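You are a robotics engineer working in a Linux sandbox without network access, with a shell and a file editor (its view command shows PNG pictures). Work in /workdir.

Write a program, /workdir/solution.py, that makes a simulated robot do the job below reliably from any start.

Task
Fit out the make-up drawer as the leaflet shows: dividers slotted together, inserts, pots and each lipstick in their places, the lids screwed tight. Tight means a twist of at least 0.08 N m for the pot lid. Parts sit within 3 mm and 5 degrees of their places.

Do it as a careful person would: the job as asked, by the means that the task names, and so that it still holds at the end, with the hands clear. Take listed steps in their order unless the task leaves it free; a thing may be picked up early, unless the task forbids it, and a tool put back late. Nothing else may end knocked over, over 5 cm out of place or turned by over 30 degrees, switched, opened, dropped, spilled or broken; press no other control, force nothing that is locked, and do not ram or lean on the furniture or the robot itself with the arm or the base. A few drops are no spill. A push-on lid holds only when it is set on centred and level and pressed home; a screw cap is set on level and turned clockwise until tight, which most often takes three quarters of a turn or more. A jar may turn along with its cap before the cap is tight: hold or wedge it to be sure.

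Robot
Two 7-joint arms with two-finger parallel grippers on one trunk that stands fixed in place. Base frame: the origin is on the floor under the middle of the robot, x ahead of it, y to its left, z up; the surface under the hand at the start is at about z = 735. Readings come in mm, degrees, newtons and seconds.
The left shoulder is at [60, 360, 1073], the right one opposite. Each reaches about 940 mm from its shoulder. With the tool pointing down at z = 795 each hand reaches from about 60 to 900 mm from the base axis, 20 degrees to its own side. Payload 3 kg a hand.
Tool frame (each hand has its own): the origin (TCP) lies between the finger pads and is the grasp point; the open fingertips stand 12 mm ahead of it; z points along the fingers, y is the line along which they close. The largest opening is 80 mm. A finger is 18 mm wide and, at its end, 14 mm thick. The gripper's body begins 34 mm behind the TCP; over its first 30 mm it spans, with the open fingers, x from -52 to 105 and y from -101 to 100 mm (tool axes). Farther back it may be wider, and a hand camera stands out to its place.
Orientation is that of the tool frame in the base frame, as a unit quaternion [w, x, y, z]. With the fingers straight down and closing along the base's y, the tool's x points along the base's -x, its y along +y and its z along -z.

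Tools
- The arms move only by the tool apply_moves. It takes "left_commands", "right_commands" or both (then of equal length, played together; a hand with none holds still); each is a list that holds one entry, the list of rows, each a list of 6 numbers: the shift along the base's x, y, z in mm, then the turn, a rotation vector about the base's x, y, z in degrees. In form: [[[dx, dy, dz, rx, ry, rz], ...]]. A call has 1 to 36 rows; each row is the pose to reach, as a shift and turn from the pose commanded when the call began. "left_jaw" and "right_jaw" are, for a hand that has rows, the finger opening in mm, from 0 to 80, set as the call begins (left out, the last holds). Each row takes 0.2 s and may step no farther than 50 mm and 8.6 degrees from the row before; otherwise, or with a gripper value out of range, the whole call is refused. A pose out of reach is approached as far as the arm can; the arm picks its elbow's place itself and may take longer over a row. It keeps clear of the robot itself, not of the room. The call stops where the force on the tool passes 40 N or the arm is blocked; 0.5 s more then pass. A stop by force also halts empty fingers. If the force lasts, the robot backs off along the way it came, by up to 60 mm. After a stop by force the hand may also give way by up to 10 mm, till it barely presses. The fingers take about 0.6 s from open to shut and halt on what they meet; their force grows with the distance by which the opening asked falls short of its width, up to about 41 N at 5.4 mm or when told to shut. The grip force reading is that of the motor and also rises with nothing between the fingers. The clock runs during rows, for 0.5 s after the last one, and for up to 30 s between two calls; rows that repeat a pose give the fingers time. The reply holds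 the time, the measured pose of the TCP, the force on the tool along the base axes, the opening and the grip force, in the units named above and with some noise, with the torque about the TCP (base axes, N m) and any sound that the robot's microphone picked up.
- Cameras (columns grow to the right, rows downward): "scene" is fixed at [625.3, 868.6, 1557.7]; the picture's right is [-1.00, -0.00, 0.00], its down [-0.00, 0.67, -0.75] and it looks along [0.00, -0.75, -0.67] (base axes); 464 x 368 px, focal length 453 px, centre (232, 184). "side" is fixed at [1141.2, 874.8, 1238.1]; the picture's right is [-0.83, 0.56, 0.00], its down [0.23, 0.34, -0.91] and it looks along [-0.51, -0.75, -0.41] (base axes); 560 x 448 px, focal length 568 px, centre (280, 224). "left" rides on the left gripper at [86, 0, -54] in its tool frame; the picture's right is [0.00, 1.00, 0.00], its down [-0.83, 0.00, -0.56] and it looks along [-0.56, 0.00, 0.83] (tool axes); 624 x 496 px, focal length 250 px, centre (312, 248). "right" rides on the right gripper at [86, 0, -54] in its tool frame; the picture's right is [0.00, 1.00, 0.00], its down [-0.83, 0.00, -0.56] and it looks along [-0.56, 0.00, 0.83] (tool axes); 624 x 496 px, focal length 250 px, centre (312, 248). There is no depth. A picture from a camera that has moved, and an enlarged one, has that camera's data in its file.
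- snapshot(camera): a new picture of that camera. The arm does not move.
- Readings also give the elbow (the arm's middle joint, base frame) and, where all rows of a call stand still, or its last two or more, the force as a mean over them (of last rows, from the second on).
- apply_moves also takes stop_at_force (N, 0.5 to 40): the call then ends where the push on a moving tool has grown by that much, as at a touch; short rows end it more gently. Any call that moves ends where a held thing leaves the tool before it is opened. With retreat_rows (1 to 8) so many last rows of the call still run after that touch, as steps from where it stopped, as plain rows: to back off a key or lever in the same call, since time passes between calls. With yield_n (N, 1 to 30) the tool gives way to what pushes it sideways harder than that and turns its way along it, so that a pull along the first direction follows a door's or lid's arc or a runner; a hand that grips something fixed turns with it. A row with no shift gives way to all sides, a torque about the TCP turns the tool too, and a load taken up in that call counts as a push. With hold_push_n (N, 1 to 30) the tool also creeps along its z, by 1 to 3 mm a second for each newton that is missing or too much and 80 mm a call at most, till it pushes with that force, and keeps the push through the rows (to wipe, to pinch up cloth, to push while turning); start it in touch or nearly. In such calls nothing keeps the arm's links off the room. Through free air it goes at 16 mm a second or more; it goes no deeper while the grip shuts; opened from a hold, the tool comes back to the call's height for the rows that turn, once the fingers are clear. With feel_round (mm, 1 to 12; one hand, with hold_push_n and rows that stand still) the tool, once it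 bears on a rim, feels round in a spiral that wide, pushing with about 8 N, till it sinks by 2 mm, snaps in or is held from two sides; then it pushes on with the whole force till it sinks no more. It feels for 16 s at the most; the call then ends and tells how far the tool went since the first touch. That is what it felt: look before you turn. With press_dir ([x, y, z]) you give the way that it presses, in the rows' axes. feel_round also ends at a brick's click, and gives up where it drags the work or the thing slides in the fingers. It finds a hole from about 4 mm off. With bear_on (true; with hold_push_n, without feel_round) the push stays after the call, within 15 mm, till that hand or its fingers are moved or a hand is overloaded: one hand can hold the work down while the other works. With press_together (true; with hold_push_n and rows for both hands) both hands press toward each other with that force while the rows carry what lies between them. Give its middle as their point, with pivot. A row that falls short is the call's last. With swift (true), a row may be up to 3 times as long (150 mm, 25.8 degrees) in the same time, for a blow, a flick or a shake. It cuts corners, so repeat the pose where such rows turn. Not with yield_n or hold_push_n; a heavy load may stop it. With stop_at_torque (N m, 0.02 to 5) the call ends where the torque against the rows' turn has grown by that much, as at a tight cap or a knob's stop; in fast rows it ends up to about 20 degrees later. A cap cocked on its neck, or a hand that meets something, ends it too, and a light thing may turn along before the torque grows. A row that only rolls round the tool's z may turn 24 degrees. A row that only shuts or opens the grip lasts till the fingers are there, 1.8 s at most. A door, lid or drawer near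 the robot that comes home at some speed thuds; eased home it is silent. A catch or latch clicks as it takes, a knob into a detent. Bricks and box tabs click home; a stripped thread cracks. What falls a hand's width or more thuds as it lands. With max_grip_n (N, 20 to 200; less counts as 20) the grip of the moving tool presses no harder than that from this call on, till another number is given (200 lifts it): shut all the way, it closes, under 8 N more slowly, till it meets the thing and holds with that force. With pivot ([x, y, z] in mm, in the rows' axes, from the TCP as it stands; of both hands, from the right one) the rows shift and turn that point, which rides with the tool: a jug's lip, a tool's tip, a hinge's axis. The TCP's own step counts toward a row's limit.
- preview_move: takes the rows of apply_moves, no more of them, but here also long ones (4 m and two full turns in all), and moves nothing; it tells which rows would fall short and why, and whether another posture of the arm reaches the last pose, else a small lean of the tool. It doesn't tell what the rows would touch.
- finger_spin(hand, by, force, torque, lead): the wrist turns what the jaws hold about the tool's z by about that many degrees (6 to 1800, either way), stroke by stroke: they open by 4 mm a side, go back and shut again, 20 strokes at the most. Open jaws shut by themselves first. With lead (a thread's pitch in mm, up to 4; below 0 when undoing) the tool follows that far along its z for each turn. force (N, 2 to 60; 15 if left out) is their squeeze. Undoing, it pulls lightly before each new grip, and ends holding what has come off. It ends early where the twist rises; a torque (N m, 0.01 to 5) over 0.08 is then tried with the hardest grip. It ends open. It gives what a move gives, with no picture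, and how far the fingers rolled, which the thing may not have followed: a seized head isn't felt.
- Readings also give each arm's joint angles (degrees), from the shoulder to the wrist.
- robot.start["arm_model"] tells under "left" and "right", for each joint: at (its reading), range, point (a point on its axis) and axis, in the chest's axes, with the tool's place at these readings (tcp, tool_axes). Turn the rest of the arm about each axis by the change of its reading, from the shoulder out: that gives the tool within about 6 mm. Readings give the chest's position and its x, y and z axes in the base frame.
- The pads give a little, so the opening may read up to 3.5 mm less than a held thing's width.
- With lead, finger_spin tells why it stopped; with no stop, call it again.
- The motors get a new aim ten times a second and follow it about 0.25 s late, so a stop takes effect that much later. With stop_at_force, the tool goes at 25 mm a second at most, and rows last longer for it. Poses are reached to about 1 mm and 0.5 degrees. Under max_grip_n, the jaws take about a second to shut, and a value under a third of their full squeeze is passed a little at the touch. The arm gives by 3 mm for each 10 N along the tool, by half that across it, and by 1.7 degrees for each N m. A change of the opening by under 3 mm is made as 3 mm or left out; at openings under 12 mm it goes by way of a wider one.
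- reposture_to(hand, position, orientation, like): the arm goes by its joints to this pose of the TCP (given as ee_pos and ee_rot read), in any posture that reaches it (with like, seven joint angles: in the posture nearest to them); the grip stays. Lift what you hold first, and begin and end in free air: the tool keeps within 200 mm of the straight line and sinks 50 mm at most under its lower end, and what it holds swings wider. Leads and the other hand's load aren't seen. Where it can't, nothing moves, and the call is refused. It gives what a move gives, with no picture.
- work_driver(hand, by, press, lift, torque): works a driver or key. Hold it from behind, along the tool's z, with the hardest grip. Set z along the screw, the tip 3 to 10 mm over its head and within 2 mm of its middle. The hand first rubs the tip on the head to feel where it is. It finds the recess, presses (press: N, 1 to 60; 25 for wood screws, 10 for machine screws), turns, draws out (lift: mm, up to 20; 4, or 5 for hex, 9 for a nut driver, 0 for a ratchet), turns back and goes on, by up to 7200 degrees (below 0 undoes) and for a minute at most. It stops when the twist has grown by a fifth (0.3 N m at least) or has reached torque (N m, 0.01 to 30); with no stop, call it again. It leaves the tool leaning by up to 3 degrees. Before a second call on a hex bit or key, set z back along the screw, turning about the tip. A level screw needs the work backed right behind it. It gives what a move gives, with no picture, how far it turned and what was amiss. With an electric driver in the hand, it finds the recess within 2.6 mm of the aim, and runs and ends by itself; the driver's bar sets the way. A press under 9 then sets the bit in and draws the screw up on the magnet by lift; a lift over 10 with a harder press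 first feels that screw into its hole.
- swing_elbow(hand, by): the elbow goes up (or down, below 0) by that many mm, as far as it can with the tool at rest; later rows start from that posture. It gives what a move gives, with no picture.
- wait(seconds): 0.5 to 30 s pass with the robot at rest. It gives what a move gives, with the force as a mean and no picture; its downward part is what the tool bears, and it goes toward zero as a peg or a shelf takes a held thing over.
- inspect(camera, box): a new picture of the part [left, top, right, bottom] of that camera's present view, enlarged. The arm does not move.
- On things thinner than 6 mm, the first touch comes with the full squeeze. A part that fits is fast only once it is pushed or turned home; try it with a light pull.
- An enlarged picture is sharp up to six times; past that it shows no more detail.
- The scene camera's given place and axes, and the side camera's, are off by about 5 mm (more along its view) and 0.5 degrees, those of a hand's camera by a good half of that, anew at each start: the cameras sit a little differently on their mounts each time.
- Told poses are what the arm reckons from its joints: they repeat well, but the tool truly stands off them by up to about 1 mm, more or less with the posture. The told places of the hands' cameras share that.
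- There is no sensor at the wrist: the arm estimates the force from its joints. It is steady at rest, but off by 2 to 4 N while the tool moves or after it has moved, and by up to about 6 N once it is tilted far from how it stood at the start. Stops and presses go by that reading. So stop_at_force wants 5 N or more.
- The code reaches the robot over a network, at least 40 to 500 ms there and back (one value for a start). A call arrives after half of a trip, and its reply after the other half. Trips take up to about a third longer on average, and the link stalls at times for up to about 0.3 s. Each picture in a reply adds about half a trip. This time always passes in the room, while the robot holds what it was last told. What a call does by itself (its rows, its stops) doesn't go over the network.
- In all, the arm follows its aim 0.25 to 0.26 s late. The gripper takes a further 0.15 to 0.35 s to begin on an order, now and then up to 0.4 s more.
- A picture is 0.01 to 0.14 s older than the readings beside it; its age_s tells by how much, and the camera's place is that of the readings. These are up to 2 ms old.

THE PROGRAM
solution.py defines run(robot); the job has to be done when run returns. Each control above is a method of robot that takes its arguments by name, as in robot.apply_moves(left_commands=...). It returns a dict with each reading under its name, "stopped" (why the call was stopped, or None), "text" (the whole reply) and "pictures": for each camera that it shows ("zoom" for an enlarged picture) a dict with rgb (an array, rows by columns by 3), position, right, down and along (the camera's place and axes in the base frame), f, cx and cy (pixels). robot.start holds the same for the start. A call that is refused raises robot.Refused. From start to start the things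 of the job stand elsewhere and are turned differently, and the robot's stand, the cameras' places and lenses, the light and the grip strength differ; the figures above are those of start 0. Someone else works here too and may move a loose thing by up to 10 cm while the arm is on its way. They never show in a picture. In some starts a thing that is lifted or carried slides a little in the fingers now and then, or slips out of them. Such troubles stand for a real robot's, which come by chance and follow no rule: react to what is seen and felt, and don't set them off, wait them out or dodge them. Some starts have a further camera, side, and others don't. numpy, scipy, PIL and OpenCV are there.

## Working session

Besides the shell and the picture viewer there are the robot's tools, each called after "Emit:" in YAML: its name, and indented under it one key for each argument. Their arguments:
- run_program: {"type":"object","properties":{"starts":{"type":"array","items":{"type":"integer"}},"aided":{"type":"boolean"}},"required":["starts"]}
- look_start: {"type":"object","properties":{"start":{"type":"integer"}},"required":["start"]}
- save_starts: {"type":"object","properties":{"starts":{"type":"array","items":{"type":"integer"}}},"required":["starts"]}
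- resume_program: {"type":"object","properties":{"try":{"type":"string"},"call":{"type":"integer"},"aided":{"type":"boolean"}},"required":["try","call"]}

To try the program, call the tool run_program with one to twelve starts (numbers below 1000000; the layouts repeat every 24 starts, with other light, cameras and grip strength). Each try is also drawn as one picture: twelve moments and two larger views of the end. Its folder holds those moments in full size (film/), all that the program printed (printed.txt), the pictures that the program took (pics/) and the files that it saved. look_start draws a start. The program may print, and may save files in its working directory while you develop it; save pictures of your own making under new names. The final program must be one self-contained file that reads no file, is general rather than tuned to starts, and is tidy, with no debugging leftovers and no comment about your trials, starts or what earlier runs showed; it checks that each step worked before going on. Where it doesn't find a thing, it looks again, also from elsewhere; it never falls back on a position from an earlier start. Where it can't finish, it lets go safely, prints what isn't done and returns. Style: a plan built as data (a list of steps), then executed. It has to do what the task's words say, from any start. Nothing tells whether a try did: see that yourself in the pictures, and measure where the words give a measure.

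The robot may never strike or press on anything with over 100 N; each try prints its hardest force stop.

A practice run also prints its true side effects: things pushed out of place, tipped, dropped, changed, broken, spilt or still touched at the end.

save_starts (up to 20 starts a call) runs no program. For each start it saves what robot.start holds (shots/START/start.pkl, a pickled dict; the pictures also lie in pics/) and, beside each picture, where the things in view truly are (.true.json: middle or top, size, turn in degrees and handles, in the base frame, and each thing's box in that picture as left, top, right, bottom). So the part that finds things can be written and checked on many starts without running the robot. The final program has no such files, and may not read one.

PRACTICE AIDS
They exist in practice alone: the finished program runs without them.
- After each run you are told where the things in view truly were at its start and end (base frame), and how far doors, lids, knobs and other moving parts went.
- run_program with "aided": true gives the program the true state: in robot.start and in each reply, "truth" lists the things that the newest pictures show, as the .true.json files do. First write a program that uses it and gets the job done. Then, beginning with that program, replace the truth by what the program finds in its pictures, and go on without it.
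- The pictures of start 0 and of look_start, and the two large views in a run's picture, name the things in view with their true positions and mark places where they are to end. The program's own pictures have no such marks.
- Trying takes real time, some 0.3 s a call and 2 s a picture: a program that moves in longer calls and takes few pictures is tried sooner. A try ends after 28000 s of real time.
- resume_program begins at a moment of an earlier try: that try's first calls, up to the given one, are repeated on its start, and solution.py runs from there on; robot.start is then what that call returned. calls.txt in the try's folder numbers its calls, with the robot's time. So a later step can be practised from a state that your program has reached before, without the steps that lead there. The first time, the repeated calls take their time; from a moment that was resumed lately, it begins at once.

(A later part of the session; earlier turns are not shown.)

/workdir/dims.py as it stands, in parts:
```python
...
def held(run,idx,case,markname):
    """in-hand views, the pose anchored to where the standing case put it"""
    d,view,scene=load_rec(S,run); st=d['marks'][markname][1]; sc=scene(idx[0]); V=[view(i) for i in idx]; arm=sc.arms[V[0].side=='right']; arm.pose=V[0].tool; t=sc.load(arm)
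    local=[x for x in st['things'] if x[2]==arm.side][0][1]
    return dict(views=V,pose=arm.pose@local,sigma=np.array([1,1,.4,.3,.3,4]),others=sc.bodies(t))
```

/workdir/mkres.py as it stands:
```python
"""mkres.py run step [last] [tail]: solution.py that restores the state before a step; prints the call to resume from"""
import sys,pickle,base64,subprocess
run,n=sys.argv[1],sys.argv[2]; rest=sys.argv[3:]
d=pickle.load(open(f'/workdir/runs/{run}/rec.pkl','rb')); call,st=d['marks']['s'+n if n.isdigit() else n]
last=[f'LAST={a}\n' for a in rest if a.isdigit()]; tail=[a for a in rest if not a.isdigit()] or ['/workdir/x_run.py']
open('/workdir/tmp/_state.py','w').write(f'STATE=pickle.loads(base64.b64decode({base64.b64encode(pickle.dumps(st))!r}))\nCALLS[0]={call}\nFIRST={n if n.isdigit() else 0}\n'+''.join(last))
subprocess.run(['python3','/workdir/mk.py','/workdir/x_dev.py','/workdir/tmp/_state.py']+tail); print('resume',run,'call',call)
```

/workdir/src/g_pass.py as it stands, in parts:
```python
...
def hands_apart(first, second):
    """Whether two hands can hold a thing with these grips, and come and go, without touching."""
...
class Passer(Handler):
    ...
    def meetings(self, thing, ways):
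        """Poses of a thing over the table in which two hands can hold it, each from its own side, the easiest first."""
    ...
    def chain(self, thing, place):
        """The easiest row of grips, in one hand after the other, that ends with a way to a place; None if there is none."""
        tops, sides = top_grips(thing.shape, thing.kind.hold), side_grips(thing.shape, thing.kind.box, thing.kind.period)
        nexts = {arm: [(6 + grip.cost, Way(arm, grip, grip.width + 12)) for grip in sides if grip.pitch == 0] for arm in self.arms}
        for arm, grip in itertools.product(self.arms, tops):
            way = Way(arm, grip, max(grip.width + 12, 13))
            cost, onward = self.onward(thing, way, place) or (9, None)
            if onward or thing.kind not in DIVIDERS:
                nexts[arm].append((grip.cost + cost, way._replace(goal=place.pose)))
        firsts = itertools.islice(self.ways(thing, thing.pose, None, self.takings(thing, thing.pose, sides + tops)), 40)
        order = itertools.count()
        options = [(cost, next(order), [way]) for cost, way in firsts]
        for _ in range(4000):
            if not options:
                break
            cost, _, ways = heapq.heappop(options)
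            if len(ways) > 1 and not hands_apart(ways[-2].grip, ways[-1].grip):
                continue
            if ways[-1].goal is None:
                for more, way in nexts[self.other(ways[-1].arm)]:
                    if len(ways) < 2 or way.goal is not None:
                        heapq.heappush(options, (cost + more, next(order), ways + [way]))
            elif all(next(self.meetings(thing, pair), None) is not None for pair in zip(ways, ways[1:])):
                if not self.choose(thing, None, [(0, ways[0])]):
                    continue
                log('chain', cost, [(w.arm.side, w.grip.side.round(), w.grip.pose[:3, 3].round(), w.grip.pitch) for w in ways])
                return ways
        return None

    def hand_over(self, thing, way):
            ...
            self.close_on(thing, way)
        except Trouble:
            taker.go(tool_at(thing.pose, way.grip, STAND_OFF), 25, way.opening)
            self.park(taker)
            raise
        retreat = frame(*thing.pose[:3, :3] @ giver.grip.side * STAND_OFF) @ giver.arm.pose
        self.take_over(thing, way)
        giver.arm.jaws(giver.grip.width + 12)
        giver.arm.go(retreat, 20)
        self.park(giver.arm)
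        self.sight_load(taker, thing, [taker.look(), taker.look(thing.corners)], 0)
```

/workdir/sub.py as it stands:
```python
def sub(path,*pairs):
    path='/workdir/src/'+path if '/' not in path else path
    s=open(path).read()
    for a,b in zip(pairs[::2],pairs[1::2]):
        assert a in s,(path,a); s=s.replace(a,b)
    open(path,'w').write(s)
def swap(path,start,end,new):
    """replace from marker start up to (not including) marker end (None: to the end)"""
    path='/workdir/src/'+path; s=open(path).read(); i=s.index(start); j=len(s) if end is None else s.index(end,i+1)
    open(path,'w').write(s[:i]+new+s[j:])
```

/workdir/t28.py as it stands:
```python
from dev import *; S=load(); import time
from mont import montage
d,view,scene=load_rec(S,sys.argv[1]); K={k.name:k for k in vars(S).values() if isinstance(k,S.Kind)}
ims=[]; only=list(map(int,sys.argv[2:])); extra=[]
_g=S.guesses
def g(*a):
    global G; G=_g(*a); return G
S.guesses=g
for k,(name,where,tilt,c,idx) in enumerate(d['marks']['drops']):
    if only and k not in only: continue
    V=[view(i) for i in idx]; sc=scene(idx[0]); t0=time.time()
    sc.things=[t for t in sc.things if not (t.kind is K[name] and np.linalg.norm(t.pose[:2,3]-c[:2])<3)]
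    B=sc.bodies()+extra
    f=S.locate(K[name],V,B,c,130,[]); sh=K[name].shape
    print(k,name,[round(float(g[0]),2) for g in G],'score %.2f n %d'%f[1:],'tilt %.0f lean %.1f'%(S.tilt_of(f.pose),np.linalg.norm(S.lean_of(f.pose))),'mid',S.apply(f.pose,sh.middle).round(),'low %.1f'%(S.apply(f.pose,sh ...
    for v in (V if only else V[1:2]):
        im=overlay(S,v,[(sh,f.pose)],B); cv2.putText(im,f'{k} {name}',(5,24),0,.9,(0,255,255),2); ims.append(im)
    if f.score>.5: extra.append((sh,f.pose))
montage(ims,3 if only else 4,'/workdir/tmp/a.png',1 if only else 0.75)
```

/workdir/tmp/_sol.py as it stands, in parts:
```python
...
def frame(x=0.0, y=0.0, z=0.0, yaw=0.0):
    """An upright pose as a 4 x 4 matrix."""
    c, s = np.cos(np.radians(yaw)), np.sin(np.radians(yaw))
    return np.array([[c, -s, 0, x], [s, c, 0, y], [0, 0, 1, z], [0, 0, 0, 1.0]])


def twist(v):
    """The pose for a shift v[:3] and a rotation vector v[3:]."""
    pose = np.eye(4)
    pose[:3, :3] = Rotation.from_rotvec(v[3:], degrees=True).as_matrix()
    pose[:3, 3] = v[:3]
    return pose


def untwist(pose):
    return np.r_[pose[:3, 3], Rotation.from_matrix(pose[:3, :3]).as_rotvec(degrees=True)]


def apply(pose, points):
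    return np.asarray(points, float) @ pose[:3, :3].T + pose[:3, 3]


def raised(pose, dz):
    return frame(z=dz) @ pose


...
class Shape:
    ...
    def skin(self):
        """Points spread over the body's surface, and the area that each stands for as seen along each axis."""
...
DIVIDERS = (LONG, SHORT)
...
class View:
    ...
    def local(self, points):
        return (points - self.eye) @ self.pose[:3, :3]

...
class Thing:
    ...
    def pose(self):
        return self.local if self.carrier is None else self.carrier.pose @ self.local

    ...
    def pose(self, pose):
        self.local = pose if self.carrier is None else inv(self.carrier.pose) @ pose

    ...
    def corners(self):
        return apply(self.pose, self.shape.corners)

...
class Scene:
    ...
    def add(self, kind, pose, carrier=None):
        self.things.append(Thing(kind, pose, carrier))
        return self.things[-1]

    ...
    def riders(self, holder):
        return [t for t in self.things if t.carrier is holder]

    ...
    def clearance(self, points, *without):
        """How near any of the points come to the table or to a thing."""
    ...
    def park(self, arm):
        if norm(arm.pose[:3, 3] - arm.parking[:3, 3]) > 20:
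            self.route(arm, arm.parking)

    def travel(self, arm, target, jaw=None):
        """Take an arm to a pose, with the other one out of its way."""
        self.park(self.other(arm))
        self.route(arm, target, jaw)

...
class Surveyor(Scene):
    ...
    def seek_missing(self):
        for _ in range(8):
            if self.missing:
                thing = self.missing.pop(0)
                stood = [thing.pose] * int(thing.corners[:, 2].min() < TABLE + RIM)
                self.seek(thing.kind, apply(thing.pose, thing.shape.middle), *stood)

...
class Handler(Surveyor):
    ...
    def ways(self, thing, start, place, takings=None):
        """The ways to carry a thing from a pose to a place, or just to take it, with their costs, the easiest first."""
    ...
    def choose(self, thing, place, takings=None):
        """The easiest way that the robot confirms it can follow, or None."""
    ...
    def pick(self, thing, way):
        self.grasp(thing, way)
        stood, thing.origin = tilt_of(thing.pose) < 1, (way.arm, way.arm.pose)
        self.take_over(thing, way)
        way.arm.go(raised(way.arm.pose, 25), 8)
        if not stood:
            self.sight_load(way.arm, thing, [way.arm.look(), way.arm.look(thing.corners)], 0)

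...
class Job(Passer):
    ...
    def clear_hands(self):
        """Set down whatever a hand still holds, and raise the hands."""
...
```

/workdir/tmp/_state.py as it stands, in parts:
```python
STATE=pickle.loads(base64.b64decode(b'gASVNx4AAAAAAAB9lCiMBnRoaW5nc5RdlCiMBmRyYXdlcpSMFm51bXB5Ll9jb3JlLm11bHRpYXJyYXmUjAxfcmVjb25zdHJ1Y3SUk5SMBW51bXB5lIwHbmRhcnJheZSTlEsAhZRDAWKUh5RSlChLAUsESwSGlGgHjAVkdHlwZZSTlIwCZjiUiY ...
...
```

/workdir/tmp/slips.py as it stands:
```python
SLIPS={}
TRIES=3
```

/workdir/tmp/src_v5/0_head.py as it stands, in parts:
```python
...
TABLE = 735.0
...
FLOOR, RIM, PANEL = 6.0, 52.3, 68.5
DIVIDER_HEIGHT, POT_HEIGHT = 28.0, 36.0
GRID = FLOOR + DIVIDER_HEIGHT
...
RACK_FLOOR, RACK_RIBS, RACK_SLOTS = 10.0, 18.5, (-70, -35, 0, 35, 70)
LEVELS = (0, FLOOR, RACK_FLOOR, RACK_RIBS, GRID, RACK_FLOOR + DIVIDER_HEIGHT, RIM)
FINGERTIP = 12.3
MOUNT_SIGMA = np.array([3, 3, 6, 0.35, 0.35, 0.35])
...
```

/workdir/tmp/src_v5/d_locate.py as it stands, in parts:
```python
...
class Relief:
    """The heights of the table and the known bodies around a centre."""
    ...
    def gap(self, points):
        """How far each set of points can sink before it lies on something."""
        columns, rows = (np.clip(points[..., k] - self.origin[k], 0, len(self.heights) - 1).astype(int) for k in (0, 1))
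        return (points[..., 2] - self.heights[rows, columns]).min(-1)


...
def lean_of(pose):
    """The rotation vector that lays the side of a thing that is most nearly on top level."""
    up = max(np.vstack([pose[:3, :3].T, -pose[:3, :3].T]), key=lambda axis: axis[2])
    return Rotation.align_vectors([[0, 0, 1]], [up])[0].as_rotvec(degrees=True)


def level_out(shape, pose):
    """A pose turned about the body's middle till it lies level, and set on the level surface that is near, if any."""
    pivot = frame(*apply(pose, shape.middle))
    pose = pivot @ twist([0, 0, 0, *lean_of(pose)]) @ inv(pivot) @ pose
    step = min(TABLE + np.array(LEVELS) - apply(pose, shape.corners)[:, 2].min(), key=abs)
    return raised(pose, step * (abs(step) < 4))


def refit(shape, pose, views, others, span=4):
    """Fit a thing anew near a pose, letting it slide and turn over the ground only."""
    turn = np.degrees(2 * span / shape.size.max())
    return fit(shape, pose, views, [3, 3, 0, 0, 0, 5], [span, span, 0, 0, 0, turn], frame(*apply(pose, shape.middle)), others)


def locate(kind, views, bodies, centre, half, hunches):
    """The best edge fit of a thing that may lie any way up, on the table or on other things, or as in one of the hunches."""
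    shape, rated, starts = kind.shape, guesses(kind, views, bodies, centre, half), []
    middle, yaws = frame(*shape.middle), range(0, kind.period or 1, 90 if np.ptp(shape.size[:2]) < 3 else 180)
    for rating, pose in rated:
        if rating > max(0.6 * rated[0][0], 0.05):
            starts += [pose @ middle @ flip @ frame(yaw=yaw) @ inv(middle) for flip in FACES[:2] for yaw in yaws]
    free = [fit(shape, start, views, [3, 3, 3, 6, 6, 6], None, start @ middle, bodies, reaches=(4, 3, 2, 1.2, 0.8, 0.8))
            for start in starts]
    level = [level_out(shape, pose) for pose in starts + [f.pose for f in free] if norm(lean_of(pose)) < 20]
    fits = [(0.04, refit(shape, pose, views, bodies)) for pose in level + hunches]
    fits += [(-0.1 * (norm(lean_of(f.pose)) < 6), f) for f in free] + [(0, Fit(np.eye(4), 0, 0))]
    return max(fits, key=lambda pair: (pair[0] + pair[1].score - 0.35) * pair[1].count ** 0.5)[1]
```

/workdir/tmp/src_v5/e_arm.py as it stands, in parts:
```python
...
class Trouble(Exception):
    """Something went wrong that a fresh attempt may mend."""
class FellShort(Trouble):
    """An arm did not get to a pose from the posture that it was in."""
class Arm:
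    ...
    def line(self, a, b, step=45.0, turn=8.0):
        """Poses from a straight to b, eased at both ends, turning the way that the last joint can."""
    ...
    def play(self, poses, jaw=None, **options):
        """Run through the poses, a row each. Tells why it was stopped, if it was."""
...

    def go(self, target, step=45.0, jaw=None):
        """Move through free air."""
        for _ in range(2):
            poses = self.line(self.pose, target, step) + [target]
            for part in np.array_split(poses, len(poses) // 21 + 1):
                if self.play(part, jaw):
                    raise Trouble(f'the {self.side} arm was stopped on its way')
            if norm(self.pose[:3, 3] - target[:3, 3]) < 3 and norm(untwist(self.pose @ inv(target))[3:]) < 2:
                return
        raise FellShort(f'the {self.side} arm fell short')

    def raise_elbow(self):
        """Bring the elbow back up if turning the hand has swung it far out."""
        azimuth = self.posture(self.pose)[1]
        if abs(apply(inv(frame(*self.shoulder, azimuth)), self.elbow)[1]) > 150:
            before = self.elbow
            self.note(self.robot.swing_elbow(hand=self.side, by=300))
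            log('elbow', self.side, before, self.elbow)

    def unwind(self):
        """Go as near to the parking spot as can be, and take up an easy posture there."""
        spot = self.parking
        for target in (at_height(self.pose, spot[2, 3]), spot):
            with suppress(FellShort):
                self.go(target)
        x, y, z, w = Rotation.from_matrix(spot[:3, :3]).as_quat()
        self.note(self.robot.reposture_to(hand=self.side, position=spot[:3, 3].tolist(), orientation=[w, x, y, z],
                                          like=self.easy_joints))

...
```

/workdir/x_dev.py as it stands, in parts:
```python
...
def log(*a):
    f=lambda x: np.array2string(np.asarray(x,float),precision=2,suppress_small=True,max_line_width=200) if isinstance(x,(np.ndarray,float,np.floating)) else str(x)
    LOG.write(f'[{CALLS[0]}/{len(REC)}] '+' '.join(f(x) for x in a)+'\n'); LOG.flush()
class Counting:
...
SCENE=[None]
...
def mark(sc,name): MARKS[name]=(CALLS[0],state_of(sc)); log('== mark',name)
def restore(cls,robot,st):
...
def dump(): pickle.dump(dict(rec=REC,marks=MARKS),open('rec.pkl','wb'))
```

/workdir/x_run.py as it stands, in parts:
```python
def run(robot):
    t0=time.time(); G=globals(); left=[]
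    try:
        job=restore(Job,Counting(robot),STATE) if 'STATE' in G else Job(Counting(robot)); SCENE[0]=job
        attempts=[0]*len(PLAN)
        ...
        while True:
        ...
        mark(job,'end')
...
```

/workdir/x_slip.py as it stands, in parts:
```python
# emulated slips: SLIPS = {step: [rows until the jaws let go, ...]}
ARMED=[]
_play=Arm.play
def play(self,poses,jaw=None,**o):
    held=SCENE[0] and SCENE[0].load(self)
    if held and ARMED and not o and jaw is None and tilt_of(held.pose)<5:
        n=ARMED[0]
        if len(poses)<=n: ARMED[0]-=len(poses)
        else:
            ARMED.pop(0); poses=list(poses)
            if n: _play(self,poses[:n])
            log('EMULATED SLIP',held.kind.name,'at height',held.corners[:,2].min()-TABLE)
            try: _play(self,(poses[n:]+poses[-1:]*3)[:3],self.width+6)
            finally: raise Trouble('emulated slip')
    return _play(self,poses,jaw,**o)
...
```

```bash
cd /workdir; cat runs/042_start26/log.txt | grep -v -E "miss|host|watch" | cut -c1-230 | head -120
```

```text
[582/0] == mark s9
[582/0] #### STEP 9 red lipstick fit_in 1
[584/0] way red lipstick left cost 0. at [ 0.   6.8 10. ] pitch 0 stretch [700] 26. None None
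[584/0] chain 10.07 [('left', array([0., 1., 0.]), array([ 0.,  7., 10.]), 0), ('right', array([0., 0., 1.]), array([-0., -1., 50.]), 7)]
[587/1] relook red lipstick [ 0.07 -0.   -2.77 -0.   -0.09 -0.  ] 0.76 127
[590/3] relook red lipstick [ 0.27 -0.   -0.13 -0.   -0.01  0.  ] 0.82 121
[591/3] grip red lipstick [ 0.9   0.46 -0.19 -0.27  0.24  0.24]
[595/5] load  [-0.54 -1.57 -1.06 -0.2   1.2  -1.41] 0.95 [-0.1  -1.58 -1.41 -0.17  1.08 -1.37] 0.93 204 16.2
[607/5] meeting [ 320. -360.  855.] [ 0.13 -0.85 -0.51] [-0.87  0.25 -0.43]
[613/7] load  [-0.59 -1.21 -1.16  0.03  0.32 -0.55] 1. [-0.22 -1.15 -1.52  0.08  0.16 -0.43] 0.96 206 16.2
[617/8] offered [-4.3  -1.37  0.26 -0.04 -0.48  0.49] 1. 106
[619/9] offered [-0.29 -0.04  0.27 -0.05  0.69  0.07] 0.98 104
[620/9] grip red lipstick [ 1.91  0.64 -0.47 -0.2  -0.35 -0.12]
[624/9] TROUBLE red lipstick the left arm fell short
[630/9] LET GO red lipstick [ 297.24 -352.99   59.5 ]
[631/9] #### STEP 9 red lipstick fit_in 38
[633/9] TROUBLE red lipstick row 1 steps farther than a row can; nothing moved
[633/9] #### STEP 9 red lipstick fit_in 39
[648/11] elbow left [  38.   158.  1328.9] [ -18.   217.  1355.9]
[684/22] sought red lipstick 0.94 89 tilt 90 lean 0 [-0.52 -1.59  8.11] in drawer [ 263.9  -173.42    6.87] in rack [-298.89 -457.65    5.18]
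[686/22] elbow right [  31.  -162.  1331.1] [  25.  -167.9 1335. ]
[895/22] way red lipstick left cost 0. at [-0.   -9.59  7.51] pitch 28 stretch [696] 22. None None
[895/22] chain 13.56 [('left', array([ 0., -1.,  0.]), array([ -0., -10.,   8.]), 28), ('right', array([0., 0., 1.]), array([-0.,  0., 49.]), 0)]
[898/23] relook red lipstick [ 1.67 -0.    0.13 -0.   -0.35  0.  ] 0.94 118
[901/25] relook red lipstick [ 0.13  0.   -1.54 -0.    0.02 -0.  ] 0.98 117
[902/25] grip red lipstick [ 0.91 -0.08 -0.26  0.03  0.31  0.2 ]
[906/27] load SLID [-0.51 -0.52 -0.48 -0.13  0.43 -1.02] 0.81 [ 0.83 -1.29 -0.75 -0.05  0.21  0.68] 0.89 160 16.2
[908/27] meeting [ 500. -300.  885.] [-0.39 -0.84 -0.38] [-0.35  0.87 -0.35]
[912/29] load  [ 0.37 -0.05  0.13  0.08  0.21 -0.11] 0.96 [ 0.05 -0.09  0.18  0.08  0.25 -0.1 ] 0.96 158 16.2
[916/30] offered [ 2.75 -1.63  1.12 -0.19 -0.57 -0.2 ] 0.86 96
[918/31] offered [-0.69 -0.36  0.92  0.07  0.26 -0.15] 0.89 90
[919/31] grip red lipstick [ 1.17  0.16 -0.58  0.23  0.05 -0.1 ]
[925/31] elbow left [  61.9  138.9 1312.9] [ -24.8  226.  1358.9]
[927/33] load SLID [-0.53  0.74 -0.75 -0.06  0.17 -0.4 ] 0.9 [ 0.34  0.86 -1.37 -0.2   0.68 -0.26] 0.91 182 16.1
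[931/35] load  [-0.32  0.11  0.53 -0.17  1.4   0.09] 0.94 [-0.05  0.14  0.46 -0.24  1.72 -0.1 ] 0.94 110 16.1
[935/37] load  [ 0.35 -0.12  0.21  0.1   0.2  -0.01] 0.96 [ 0.14  0.13  0.34 -0.19  0.04 -0.  ] 0.97 76 16.1
[938/39] load  [ 0.39 -0.16  0.19 -0.03  0.05  0.05] 1. [ 0.09 -0.17  0.4  -0.05 -0.11  0.01] 0.99 71 16.1
[939/39] down -0.16 [-1.76  0.17 13.84  0.1  -0.25 -0.12] [2.5 0.2 0.3]
[943/41] check red lipstick [ 0.06  0.08 -0.14 -0.03  0.02 -1.57] 0.81 109
[943/41] == mark s12
[943/41] #### STEP 12 blue lipstick fit_in 262
[952/41] way blue lipstick left cost 0. at [7.81 0.   9.35] pitch -7 stretch [692] 26. None None
[952/41] chain 7.87 [('left', array([1., 0., 0.]), array([8., 0., 9.]), -7), ('right', array([0., 0., 1.]), array([-0.,  0., 43.]), 0)]
[955/42] relook blue lipstick [-0.    0.24  0.33 -0.47 -0.    0.  ] 0.86 138
[958/44] relook blue lipstick [-0.   -0.07  0.44 -0.09  0.    0.  ] 0.89 121
[959/44] grip blue lipstick [ 0.57 -0.61 -0.01  0.15  0.33  0.06]
[963/46] load  [ 0.69 -1.37 -1.3   0.05 -0.33  0.5 ] 0.96 [ 1.06 -1.29 -1.83  0.03 -0.38  0.58] 0.93 206 16.2
[976/46] meeting [ 380. -360.  870.] [ 0.47 -0.57 -0.68] [-0.59  0.5  -0.63]
[980/48] load SLID [ 0.82 -1.22 -1.36 -0.03  1.4   0.47] 0.98 [ 0.95 -1.19 -1.6  -0.1   1.12  0.51] 0.99 202 16.2
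[984/49] offered [-3.6  -0.55 -0.75  0.02 -0.27  0.  ] 0.95 119
[986/50] offered [ 0.43 -0.16 -0.12 -0.06 -0.54  0.01] 0.92 117
[987/50] grip blue lipstick [ 1.51  1.39 -0.21 -0.07  0.04  0.2 ]
[993/50] elbow left [ 103.1  114.9 1284.1] [  -6.1  203.8 1351.9]
[995/52] load  [ 0.13  0.7  -0.29 -0.03  1.23 -0.07] 0.93 [ 0.71  0.71 -0.6  -0.03  1.84  0.02] 0.93 146 16.5
[998/52] elbow right [ 303.9 -265.  1268.2] [ 254.  -395.1 1333. ]
[1001/54] load  [-0.89  0.8   0.45 -0.25  0.47 -0.41] 0.95 [-0.62  0.84  0.36 -0.28  0.84 -0.19] 0.93 134 16.5
[1005/56] load  [-0.81  0.66  0.12 -0.2   0.76 -0.28] 0.95 [-0.14  0.67 -0.19 -0.17  1.47 -0.12] 0.94 126 16.5
[1006/56] down 0.13 [ 0.22  0.28 14.13  0.16  0.29  0.38] [ 1.4 -1.7  1.9]
[1010/58] check blue lipstick [ 0.87 -0.09 -0.14 -0.04  0.01 -2.01] 0.76 140
[1010/58] == mark end
```

View /workdir/runs/042_start26/film.png

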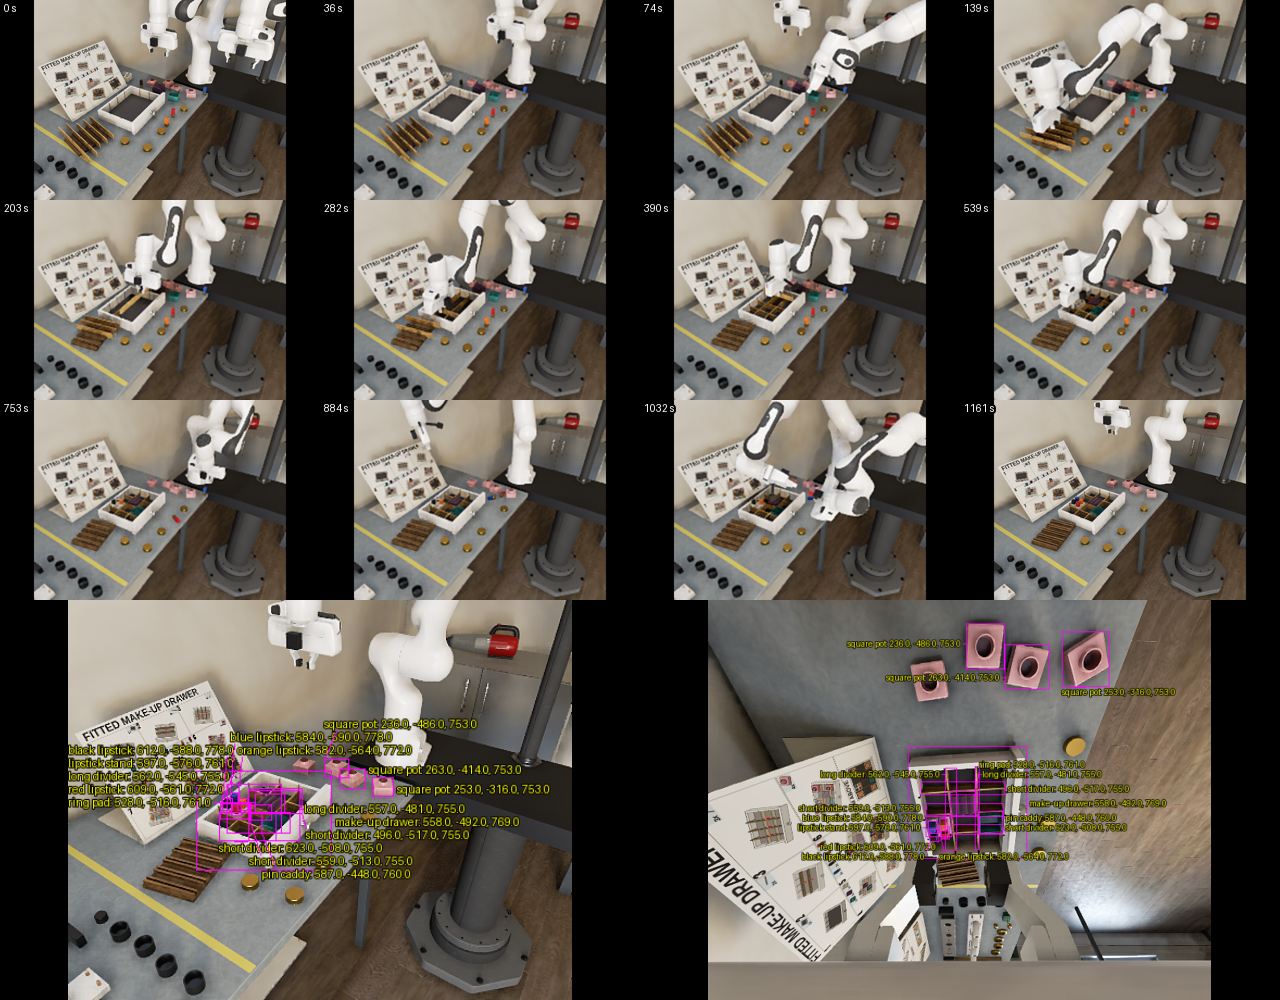

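```bash
cd /workdir && python3 - <<'EOF'
from sub import *
swap('e_arm.py','    def go(self','    def raise_elbow','''    def go(self, target, step=45.0, jaw=None):
        """Move through free air."""
        for _ in range(3):
            poses = self.line(self.pose, target, step) + [target]
            for part in np.array_split(poses, len(poses) // 21 + 1):
                if self.play(part, jaw):
                    raise Trouble(f'the {self.side} arm was stopped on its way')
                if norm(self.pose[:3, 3] - part[-1][:3, 3]) > 3 or norm(untwist(self.pose @ inv(part[-1]))[3:]) > 2:
                    log('  short', self.side, untwist(self.pose @ inv(part[-1]))[3:], self.pose[:3, 3] - part[-1][:3, 3])
                    break
            else:
                return
        raise FellShort(f'the {self.side} arm fell short')

''')
sub('g_pass.py','''        options = [(cost, next(order), [way]) for cost, way in firsts]
''','''        options, unreachable = [(cost, next(order), [way]) for cost, way in firsts], set()
''','''            if len(ways) > 1 and not hands_apart(ways[-2].grip, ways[-1].grip):
''','''            if id(ways[0]) in unreachable or len(ways) > 1 and not hands_apart(ways[-2].grip, ways[-1].grip):
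''','''            elif all(next(self.meetings(thing, pair), None) is not None for pair in zip(ways, ways[1:])):
                if not self.choose(thing, None, [(0, ways[0])]):
                    continue
''','''            elif not self.choose(thing, None, [(0, ways[0])]):
                unreachable.add(id(ways[0]))
            elif all(next(self.meetings(thing, pair), None) is not None for pair in zip(ways, ways[1:])):
''','''        giver.arm.go(retreat, 20)
''','''        with suppress(FellShort):
            giver.arm.go(retreat, 20)
''')
EOF
cat > x_div.py <<'EOF'
# drop dividers during the lift, look, put nothing back: statistics of how they end up
def run(robot):
    job=restore(Job,Counting(robot),STATE); SCENE[0]=job
    try:
        for kind,y,rows in TODO:
            t=[t for t in job.riders(job.rack) if abs(t.local[1,3]-y)<5][0]
            way=job.choose(t,None)
            if way is None: log('no way'); continue
            ARMED[:]=[rows]
            try:
                job.pick(t,way); job.travel(way.arm,raised(job.drawer.pose@frame(),100)@inv(t.local))
            except Trouble as e: log('TROUBLE',e); job.clear_hands()
            job.seek_missing(); mark(job,f'd{y}')
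        for arm in job.arms: job.park(arm)
    except Exception: log(traceback.format_exc())
    dump()
EOF
printf "SLIPS={}\nTODO=[(0,70,3),(0,0,7),(0,-70,5),(0,35,8),(0,-35,4)]\n" > tmp/slips.py && python3 mkres.py 041_start26 1 tmp/slips.py x_slip.py x_div.py
```

```text
2217 lines
resume 041_start26 call 78
```

Emit:
resume_program:
  try: "041_start26"
  call: 78

```text
start 26: the program ran to its end; ended at 164 s after 51 calls; force stops 0; side effects: none; picture: runs/043_start26/film.png
truly, at the start (base frame, mm): make-up drawer middle [559.0, -492.0, 769.0], turned -176.0 degrees; long divider middle [901.0, -555.0, 759.0], turned -100.0 degrees; long divider middle [867.0, -549.0, 759.0], turned -100.0 degrees; short divider middle [832.0, -543.0, 759.0], turned -100.0 degrees; short divider middle [798.0, -536.0, 759.0], turned -100.0 degrees; short divider middle [763.0, -530.0, 759.0], turned -100.0 degrees; lipstick stand middle [324.0, -757.0, 755.0], turned 103.0 degrees; ring pad middle [329.0, -494.0, 755.0], turned 82.0 degrees; pin caddy middle [345.0, -379.0, 754.0], turned -167.0 degrees; red lipstick middle [486.0, -302.0, 760.0], turned -73.0 degrees; orange lipstick middle [564.0, -292.0, 760.0], turned 84.0 degrees; black lipstick middle [344.0, -616.0, 760.0], turned 115.0 degrees; blue lipstick middle [204.0, -254.0, 760.0], turned -83.0 degrees; square pot middle [255.0, -318.0, 753.0], turned 122.0 degrees; square pot middle [264.0, -411.0, 753.0], turned 174.0 degrees; square pot middle [236.0, -486.0, 753.0], turned 179.0 degrees
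truly, at the end (base frame, mm): make-up drawer middle [559.0, -492.0, 769.0], turned -176.0 degrees; long divider middle [900.0, -555.0, 759.0], turned -100.0 degrees; long divider middle [866.0, -548.0, 759.0], turned -100.0 degrees; short divider middle [831.0, -542.0, 759.0], turned -100.0 degrees; short divider middle [797.0, -536.0, 759.0], turned -100.0 degrees; short divider middle [762.0, -530.0, 759.0], turned -100.0 degrees; lipstick stand middle [324.0, -757.0, 755.0], turned 103.0 degrees; ring pad middle [329.0, -494.0, 755.0], turned 82.0 degrees; pin caddy middle [345.0, -379.0, 754.0], turned -167.0 degrees; red lipstick middle [486.0, -302.0, 760.0], turned -73.0 degrees; orange lipstick middle [564.0, -292.0, 760.0], turned 84.0 degrees; black lipstick middle [344.0, -616.0, 760.0], turned 115.0 degrees; blue lipstick middle [204.0, -254.0, 760.0], turned -83.0 degrees; square pot middle [255.0, -318.0, 753.0], turned 122.0 degrees; square pot middle [264.0, -411.0, 753.0], turned 174.0 degrees; square pot middle [236.0, -486.0, 753.0], turned 179.0 degrees
```

```bash
cd /workdir; cat runs/043_start26/log.txt | grep -v -E "miss|watch" | cut -c1-230 | head -60
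```

```text
[82/0] no way
[82/0] no way
[85/0] way short divider right cost 2. at [12.  -0.  23.3] pitch 0 stretch [644] 13. None None
[87/1] host rack [-0.06 -0.53  0.24  0.26  0.06  0.14] 0.85 1267
[87/1] relook short divider [ 0.26 -0.02  0.    0.    0.   -0.05] 0.99 152
[90/3] host rack [ 0.02  0.12  0.52  0.24 -0.05 -0.07] 0.86 932
[90/3] relook short divider [ 0.11 -0.15  0.    0.    0.    0.03] 0.92 138
[91/3] grip short divider [ 1.39 -1.2  -0.06  0.11  0.25 -0.09]
[93/3] EMULATED SLIP short divider at height 34.84
[94/3] TROUBLE emulated slip
[96/3] LET GO short divider [ 762.82 -529.44   34.92]
[106/6] sought short divider 0.96 435 tilt 0 lean 0 [ 0.35  0.11 24.22] in drawer [-200.62   29.34   24.22] in rack [  0.13 -69.86  24.  ]
[106/6] == mark d-70
[106/6] no way
[107/6] way short divider right cost 1.87 at [12.  -0.  23.3] pitch 0 stretch [677] 13. None None
[109/7] host rack [0.2  0.24 0.38 0.27 0.02 0.01] 0.84 1267
[109/7] relook short divider [ 0.25  0.03  0.   -0.    0.   -0.04] 0.88 147
[112/9] host rack [-0.1  -0.5   0.52 -0.01  0.01  0.03] 0.88 992
[112/9] relook short divider [-0.12  0.01  0.    0.   -0.   -0.03] 0.9 138
[113/9] grip short divider [ 1.55 -0.21  0.62  0.02  0.17 -0.09]
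[115/9] EMULATED SLIP short divider at height 32.31
[116/9] TROUBLE emulated slip
[118/9] LET GO short divider [ 797.12 -535.41   35.83]
[128/12] sought short divider 0.9 435 tilt 0 lean 0 [-0.48  0.5  24.53] in drawer [-233.65   37.4    24.53] in rack [  0.13 -34.99  24.  ]
[128/12] == mark d-35
```

```bash
cd /workdir && python3 - <<'EOF'
from sub import *
swap('d_locate.py','def level_out(','def refit(','''def level_out(shape, pose, relief):
    """A pose turned about the body's middle till it lies level, and set on what is under it."""
    pivot = frame(*apply(pose, shape.middle))
    pose = pivot @ twist([0, 0, 0, *lean_of(pose)]) @ inv(pivot) @ pose
    return raised(pose, -relief.gap(apply(pivot @ np.diag([0.8, 0.8, 1, 1]) @ inv(pivot) @ pose, shape.skin[0])))


''')
sub('d_locate.py','''    level = [level_out(shape, pose) for pose in starts + [f.pose for f in free] if norm(lean_of(pose)) < 20]
''','''    relief = Relief(centre, half + shape.size.max(), bodies)
    level = [level_out(shape, pose, relief) for pose in starts + [f.pose for f in free] if norm(lean_of(pose)) < 20]
''')
sub('0_head.py','LEVELS = (0, FLOOR, RACK_FLOOR, RACK_RIBS, GRID, RACK_FLOOR + DIVIDER_HEIGHT, RIM)\n','')
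sub('/workdir/x_slip.py','''            log('EMULATED SLIP',held.kind.name,'at height',held.corners[:,2].min()-TABLE)
''','''            h=SCENE[0].clearance(apply(held.pose,held.shape.points),held); k=KICK*np.clip((h-5)/25,0,1)
            d=twist(RNG.uniform(-1,1,6)*k*[6,9,0,20,4 if held.kind in DIVIDERS else 20,6])
            if k>0: _play(self,self.line(self.pose,self.pose@d)); poses=[p@d for p in poses]
            log('EMULATED SLIP',held.kind.name,'at height',held.corners[:,2].min()-TABLE,untwist(d))
''','ARMED=[]\n',"ARMED=[]; RNG=np.random.default_rng(globals().get('SEED',0)); KICK=globals().get('KICK',1)\n")
EOF
python3 t28.py 039_start32; cat t16.py | head -30
```

```text
0 short divider [0.37, 0.37, 0.36, 0.36, 0.14, 0.14] score 0.86 n 270 tilt 140 lean 40.4 mid [844. 233. 758.] low 10.2 3.2
1 short divider [0.0, 0.0, 0.0, 0.0, 0.0, 0.0] score 0.00 n 0 tilt 0 lean 0.0 mid [ 0. -0. 14.] low -735.0 2.9
2 short divider [0.49, 0.48, 0.37, 0.16, 0.0, 0.0] score 0.56 n 722 tilt 71 lean 19.3 mid [858. 210. 775.] low 33.7 3.3
3 red lipstick [1.92, 1.91, 1.91, 1.9, 1.9, 1.9] score 0.82 n 450 tilt 90 lean 0.0 mid [341.  -3. 743.] low 0.0 3.3
4 black lipstick [1.49, 1.49, 1.48, 1.48, 1.48, 1.47] score 0.76 n 468 tilt 90 lean 0.0 mid [479. -93. 743.] low -0.0 2.6
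5 blue lipstick [0.92, 0.91, 0.9, 0.9, 0.9, 0.84] score 0.80 n 401 tilt 0 lean 0.0 mid [608.  34. 766.] low 6.0 2.5
6 pot [1.58, 1.58, 1.58, 1.58, 1.4, 1.35] score 0.81 n 534 tilt 90 lean 0.3 mid [361. -23. 763.] low 0.5 3.1
7 pot [1.57, 1.57, 1.57, 1.47, 1.32, 1.3] score 0.91 n 588 tilt 141 lean 39.2 mid [664.  17. 764.] low 5.2 2.8
8 lid [2.3, 2.29, 2.28, 2.28, 2.28, 2.28] score 0.83 n 339 tilt 180 lean 0.0 mid [535. 164. 742.] low 0.0 2.7
9 lid [2.12, 2.11, 2.11, 2.1, 2.1, 1.91] score 0.90 n 288 tilt 180 lean 0.0 mid [675.  74. 748.] low 6.0 2.6
10 pin caddy [2.81, 2.81, 2.8, 2.6, 2.59, 2.55] score 0.81 n 935 tilt 1 lean 1.2 mid [ 563. -141.  755.] low 0.8 3.2
11 lipstick stand [0.96, 0.92, 0.91, 0.9, 0.87, 0.8] score 0.82 n 1181 tilt 0 lean 0.0 mid [ 663. -212.  755.] low 0.0 9.2
12 ring pad [1.62, 1.6, 1.59, 1.45, 1.41, 1.35] score 0.62 n 586 tilt 30 lean 30.1 mid [684. -37. 776.] low 4.9 3.5
13 lid [2.06, 2.06, 2.06, 2.06, 2.05, 2.03] score 0.80 n 336 tilt 180 lean 0.0 mid [459. 126. 742.] low 0.0 3.1
14 pot [1.9, 1.88, 1.88, 1.88, 1.88, 1.87] score 0.93 n 367 tilt 179 lean 0.9 mid [ 533. -100.  753.] low -0.2 3.6
15 orange lipstick [1.37, 1.36, 1.36, 1.36, 1.36, 1.35] score 0.84 n 450 tilt 90 lean 0.0 mid [395.  16. 743.] low 0.0 3.3
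"""offline plan with fake motions"""
from t13 import *
for s in map(int,sys.argv[1:]):
    j=scene(s); out=[]; t0=time.time(); j.park=lambda a:None; j.seek_missing=lambda:None
    for a in j.arms: a.reaches=lambda w:True
    def shift(path): out.append('S(%d,%d)'%tuple(np.round(S.untwist(np.linalg.inv(j.rack.pose)@path[-1])[[1,5]]))); j.rack.pose=path[-1]
    def put(t,pl,w):
        c=j.effort(t,t.pose,pl); out.append('%s%.0f'%(w.arm.side[0],c)+('p%d'%round(S.pitch_of(w.grip.pose)) if abs(S.pitch_of(w.grip.pose))>15 else '')+('R' if pl.host in (None,j.rack) else ''))
        t.hand_to(pl.host); t.local=w.goal
    j.shift_rack=shift; j.put=put; j.pick=lambda t,w:None
    for step in S.PLAN[1:(9 if s!=99 else 17)]:
        pl=j.place_of(step); t=j.supply(step.kind,pl)
        try: j.carry(t,pl)
        except S.Trouble as e: out.append('FAIL'); t.hand_to(pl.host); t.local=pl.pose
        j.parts[step.part]=t
    print(s,' '.join(out),'%.0fs'%(time.time()-t0),flush=True)
```

```bash
cd /workdir && printf "SLIPS={1:[5],2:[7],3:[6],4:[9],5:[5]}\nTRIES=4\n" > tmp/slips.py && python3 mkres.py 037_start32 1 6 tmp/slips.py x_slip.py x_run.py
```

```text
2223 lines
resume 037_start32 call 74
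```

Emit:
resume_program:
  try: "037_start32"
  call: 74

```text
start 32: the program ran to its end; ended at 678 s after 382 calls; force stops 0; side effects: none; picture: runs/044_start32/film.png
truly, at the start (base frame, mm): make-up drawer middle [671.0, 61.0, 769.0], turned -135.0 degrees; long divider middle [944.0, 258.0, 759.0], turned -57.0 degrees; long divider middle [914.0, 239.0, 759.0], turned -57.0 degrees; short divider middle [885.0, 220.0, 759.0], turned -57.0 degrees; short divider middle [855.0, 200.0, 759.0], turned -57.0 degrees; short divider middle [826.0, 181.0, 759.0], turned -57.0 degrees; lipstick stand middle [663.0, -223.0, 755.0], turned 69.0 degrees; ring pad middle [397.0, -117.0, 755.0], turned -58.0 degrees; pin caddy middle [529.0, -111.0, 754.0], turned -171.0 degrees; red lipstick middle [330.0, 38.0, 760.0], turned -164.0 degrees; orange lipstick middle [436.0, -3.0, 760.0], turned -135.0 degrees; black lipstick middle [493.0, -19.0, 760.0], turned 68.0 degrees; blue lipstick middle [405.0, 66.0, 760.0], turned -18.0 degrees; square pot middle [307.0, -38.0, 753.0], turned -166.0 degrees; square pot middle [522.0, -229.0, 753.0], turned 37.0 degrees; square pot middle [441.0, -193.0, 753.0], turned -124.0 degrees
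truly, at the end (base frame, mm): make-up drawer middle [671.0, 62.0, 769.0], turned -135.0 degrees; long divider middle [664.0, 69.0, 755.0], turned -135.0 degrees; long divider middle [709.0, 24.0, 755.0], turned 44.0 degrees; short divider middle [732.0, 91.0, 755.0], turned -45.0 degrees; short divider middle [837.0, 168.0, 753.0], turned -33.0 degrees; short divider middle [822.0, 124.0, 750.0], turned -45.0 degrees; lipstick stand middle [663.0, -223.0, 755.0], turned 69.0 degrees; ring pad middle [397.0, -117.0, 755.0], turned -58.0 degrees; pin caddy middle [529.0, -111.0, 754.0], turned -171.0 degrees; red lipstick middle [330.0, 38.0, 760.0], turned -164.0 degrees; orange lipstick middle [436.0, -3.0, 760.0], turned -135.0 degrees; black lipstick middle [493.0, -19.0, 760.0], turned 68.0 degrees; blue lipstick middle [405.0, 66.0, 760.0], turned -18.0 degrees; square pot middle [307.0, -38.0, 753.0], turned -166.0 degrees; square pot middle [522.0, -229.0, 753.0], turned 37.0 degrees; square pot middle [441.0, -193.0, 753.0], turned -124.0 degrees
back long divider: emulated slip
front long divider: emulated slip
front long divider: something slipped out of the left hand
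left short divider: emulated slip
middle short divider: emulated slip
middle short divider: the fingers did not get hold of the short divider
middle short divider: the fingers did not get hold of the short divider
middle short divider: the fingers did not get hold of the short divider
right short divider: the fingers did not get hold of the short divider
right short divider: the fingers did not get hold of the short divider
right short divider: not where it was: short divider
right short divider: the fingers cannot get at the short divider
left [4, 5] calls 456 pics 134 time 328
```

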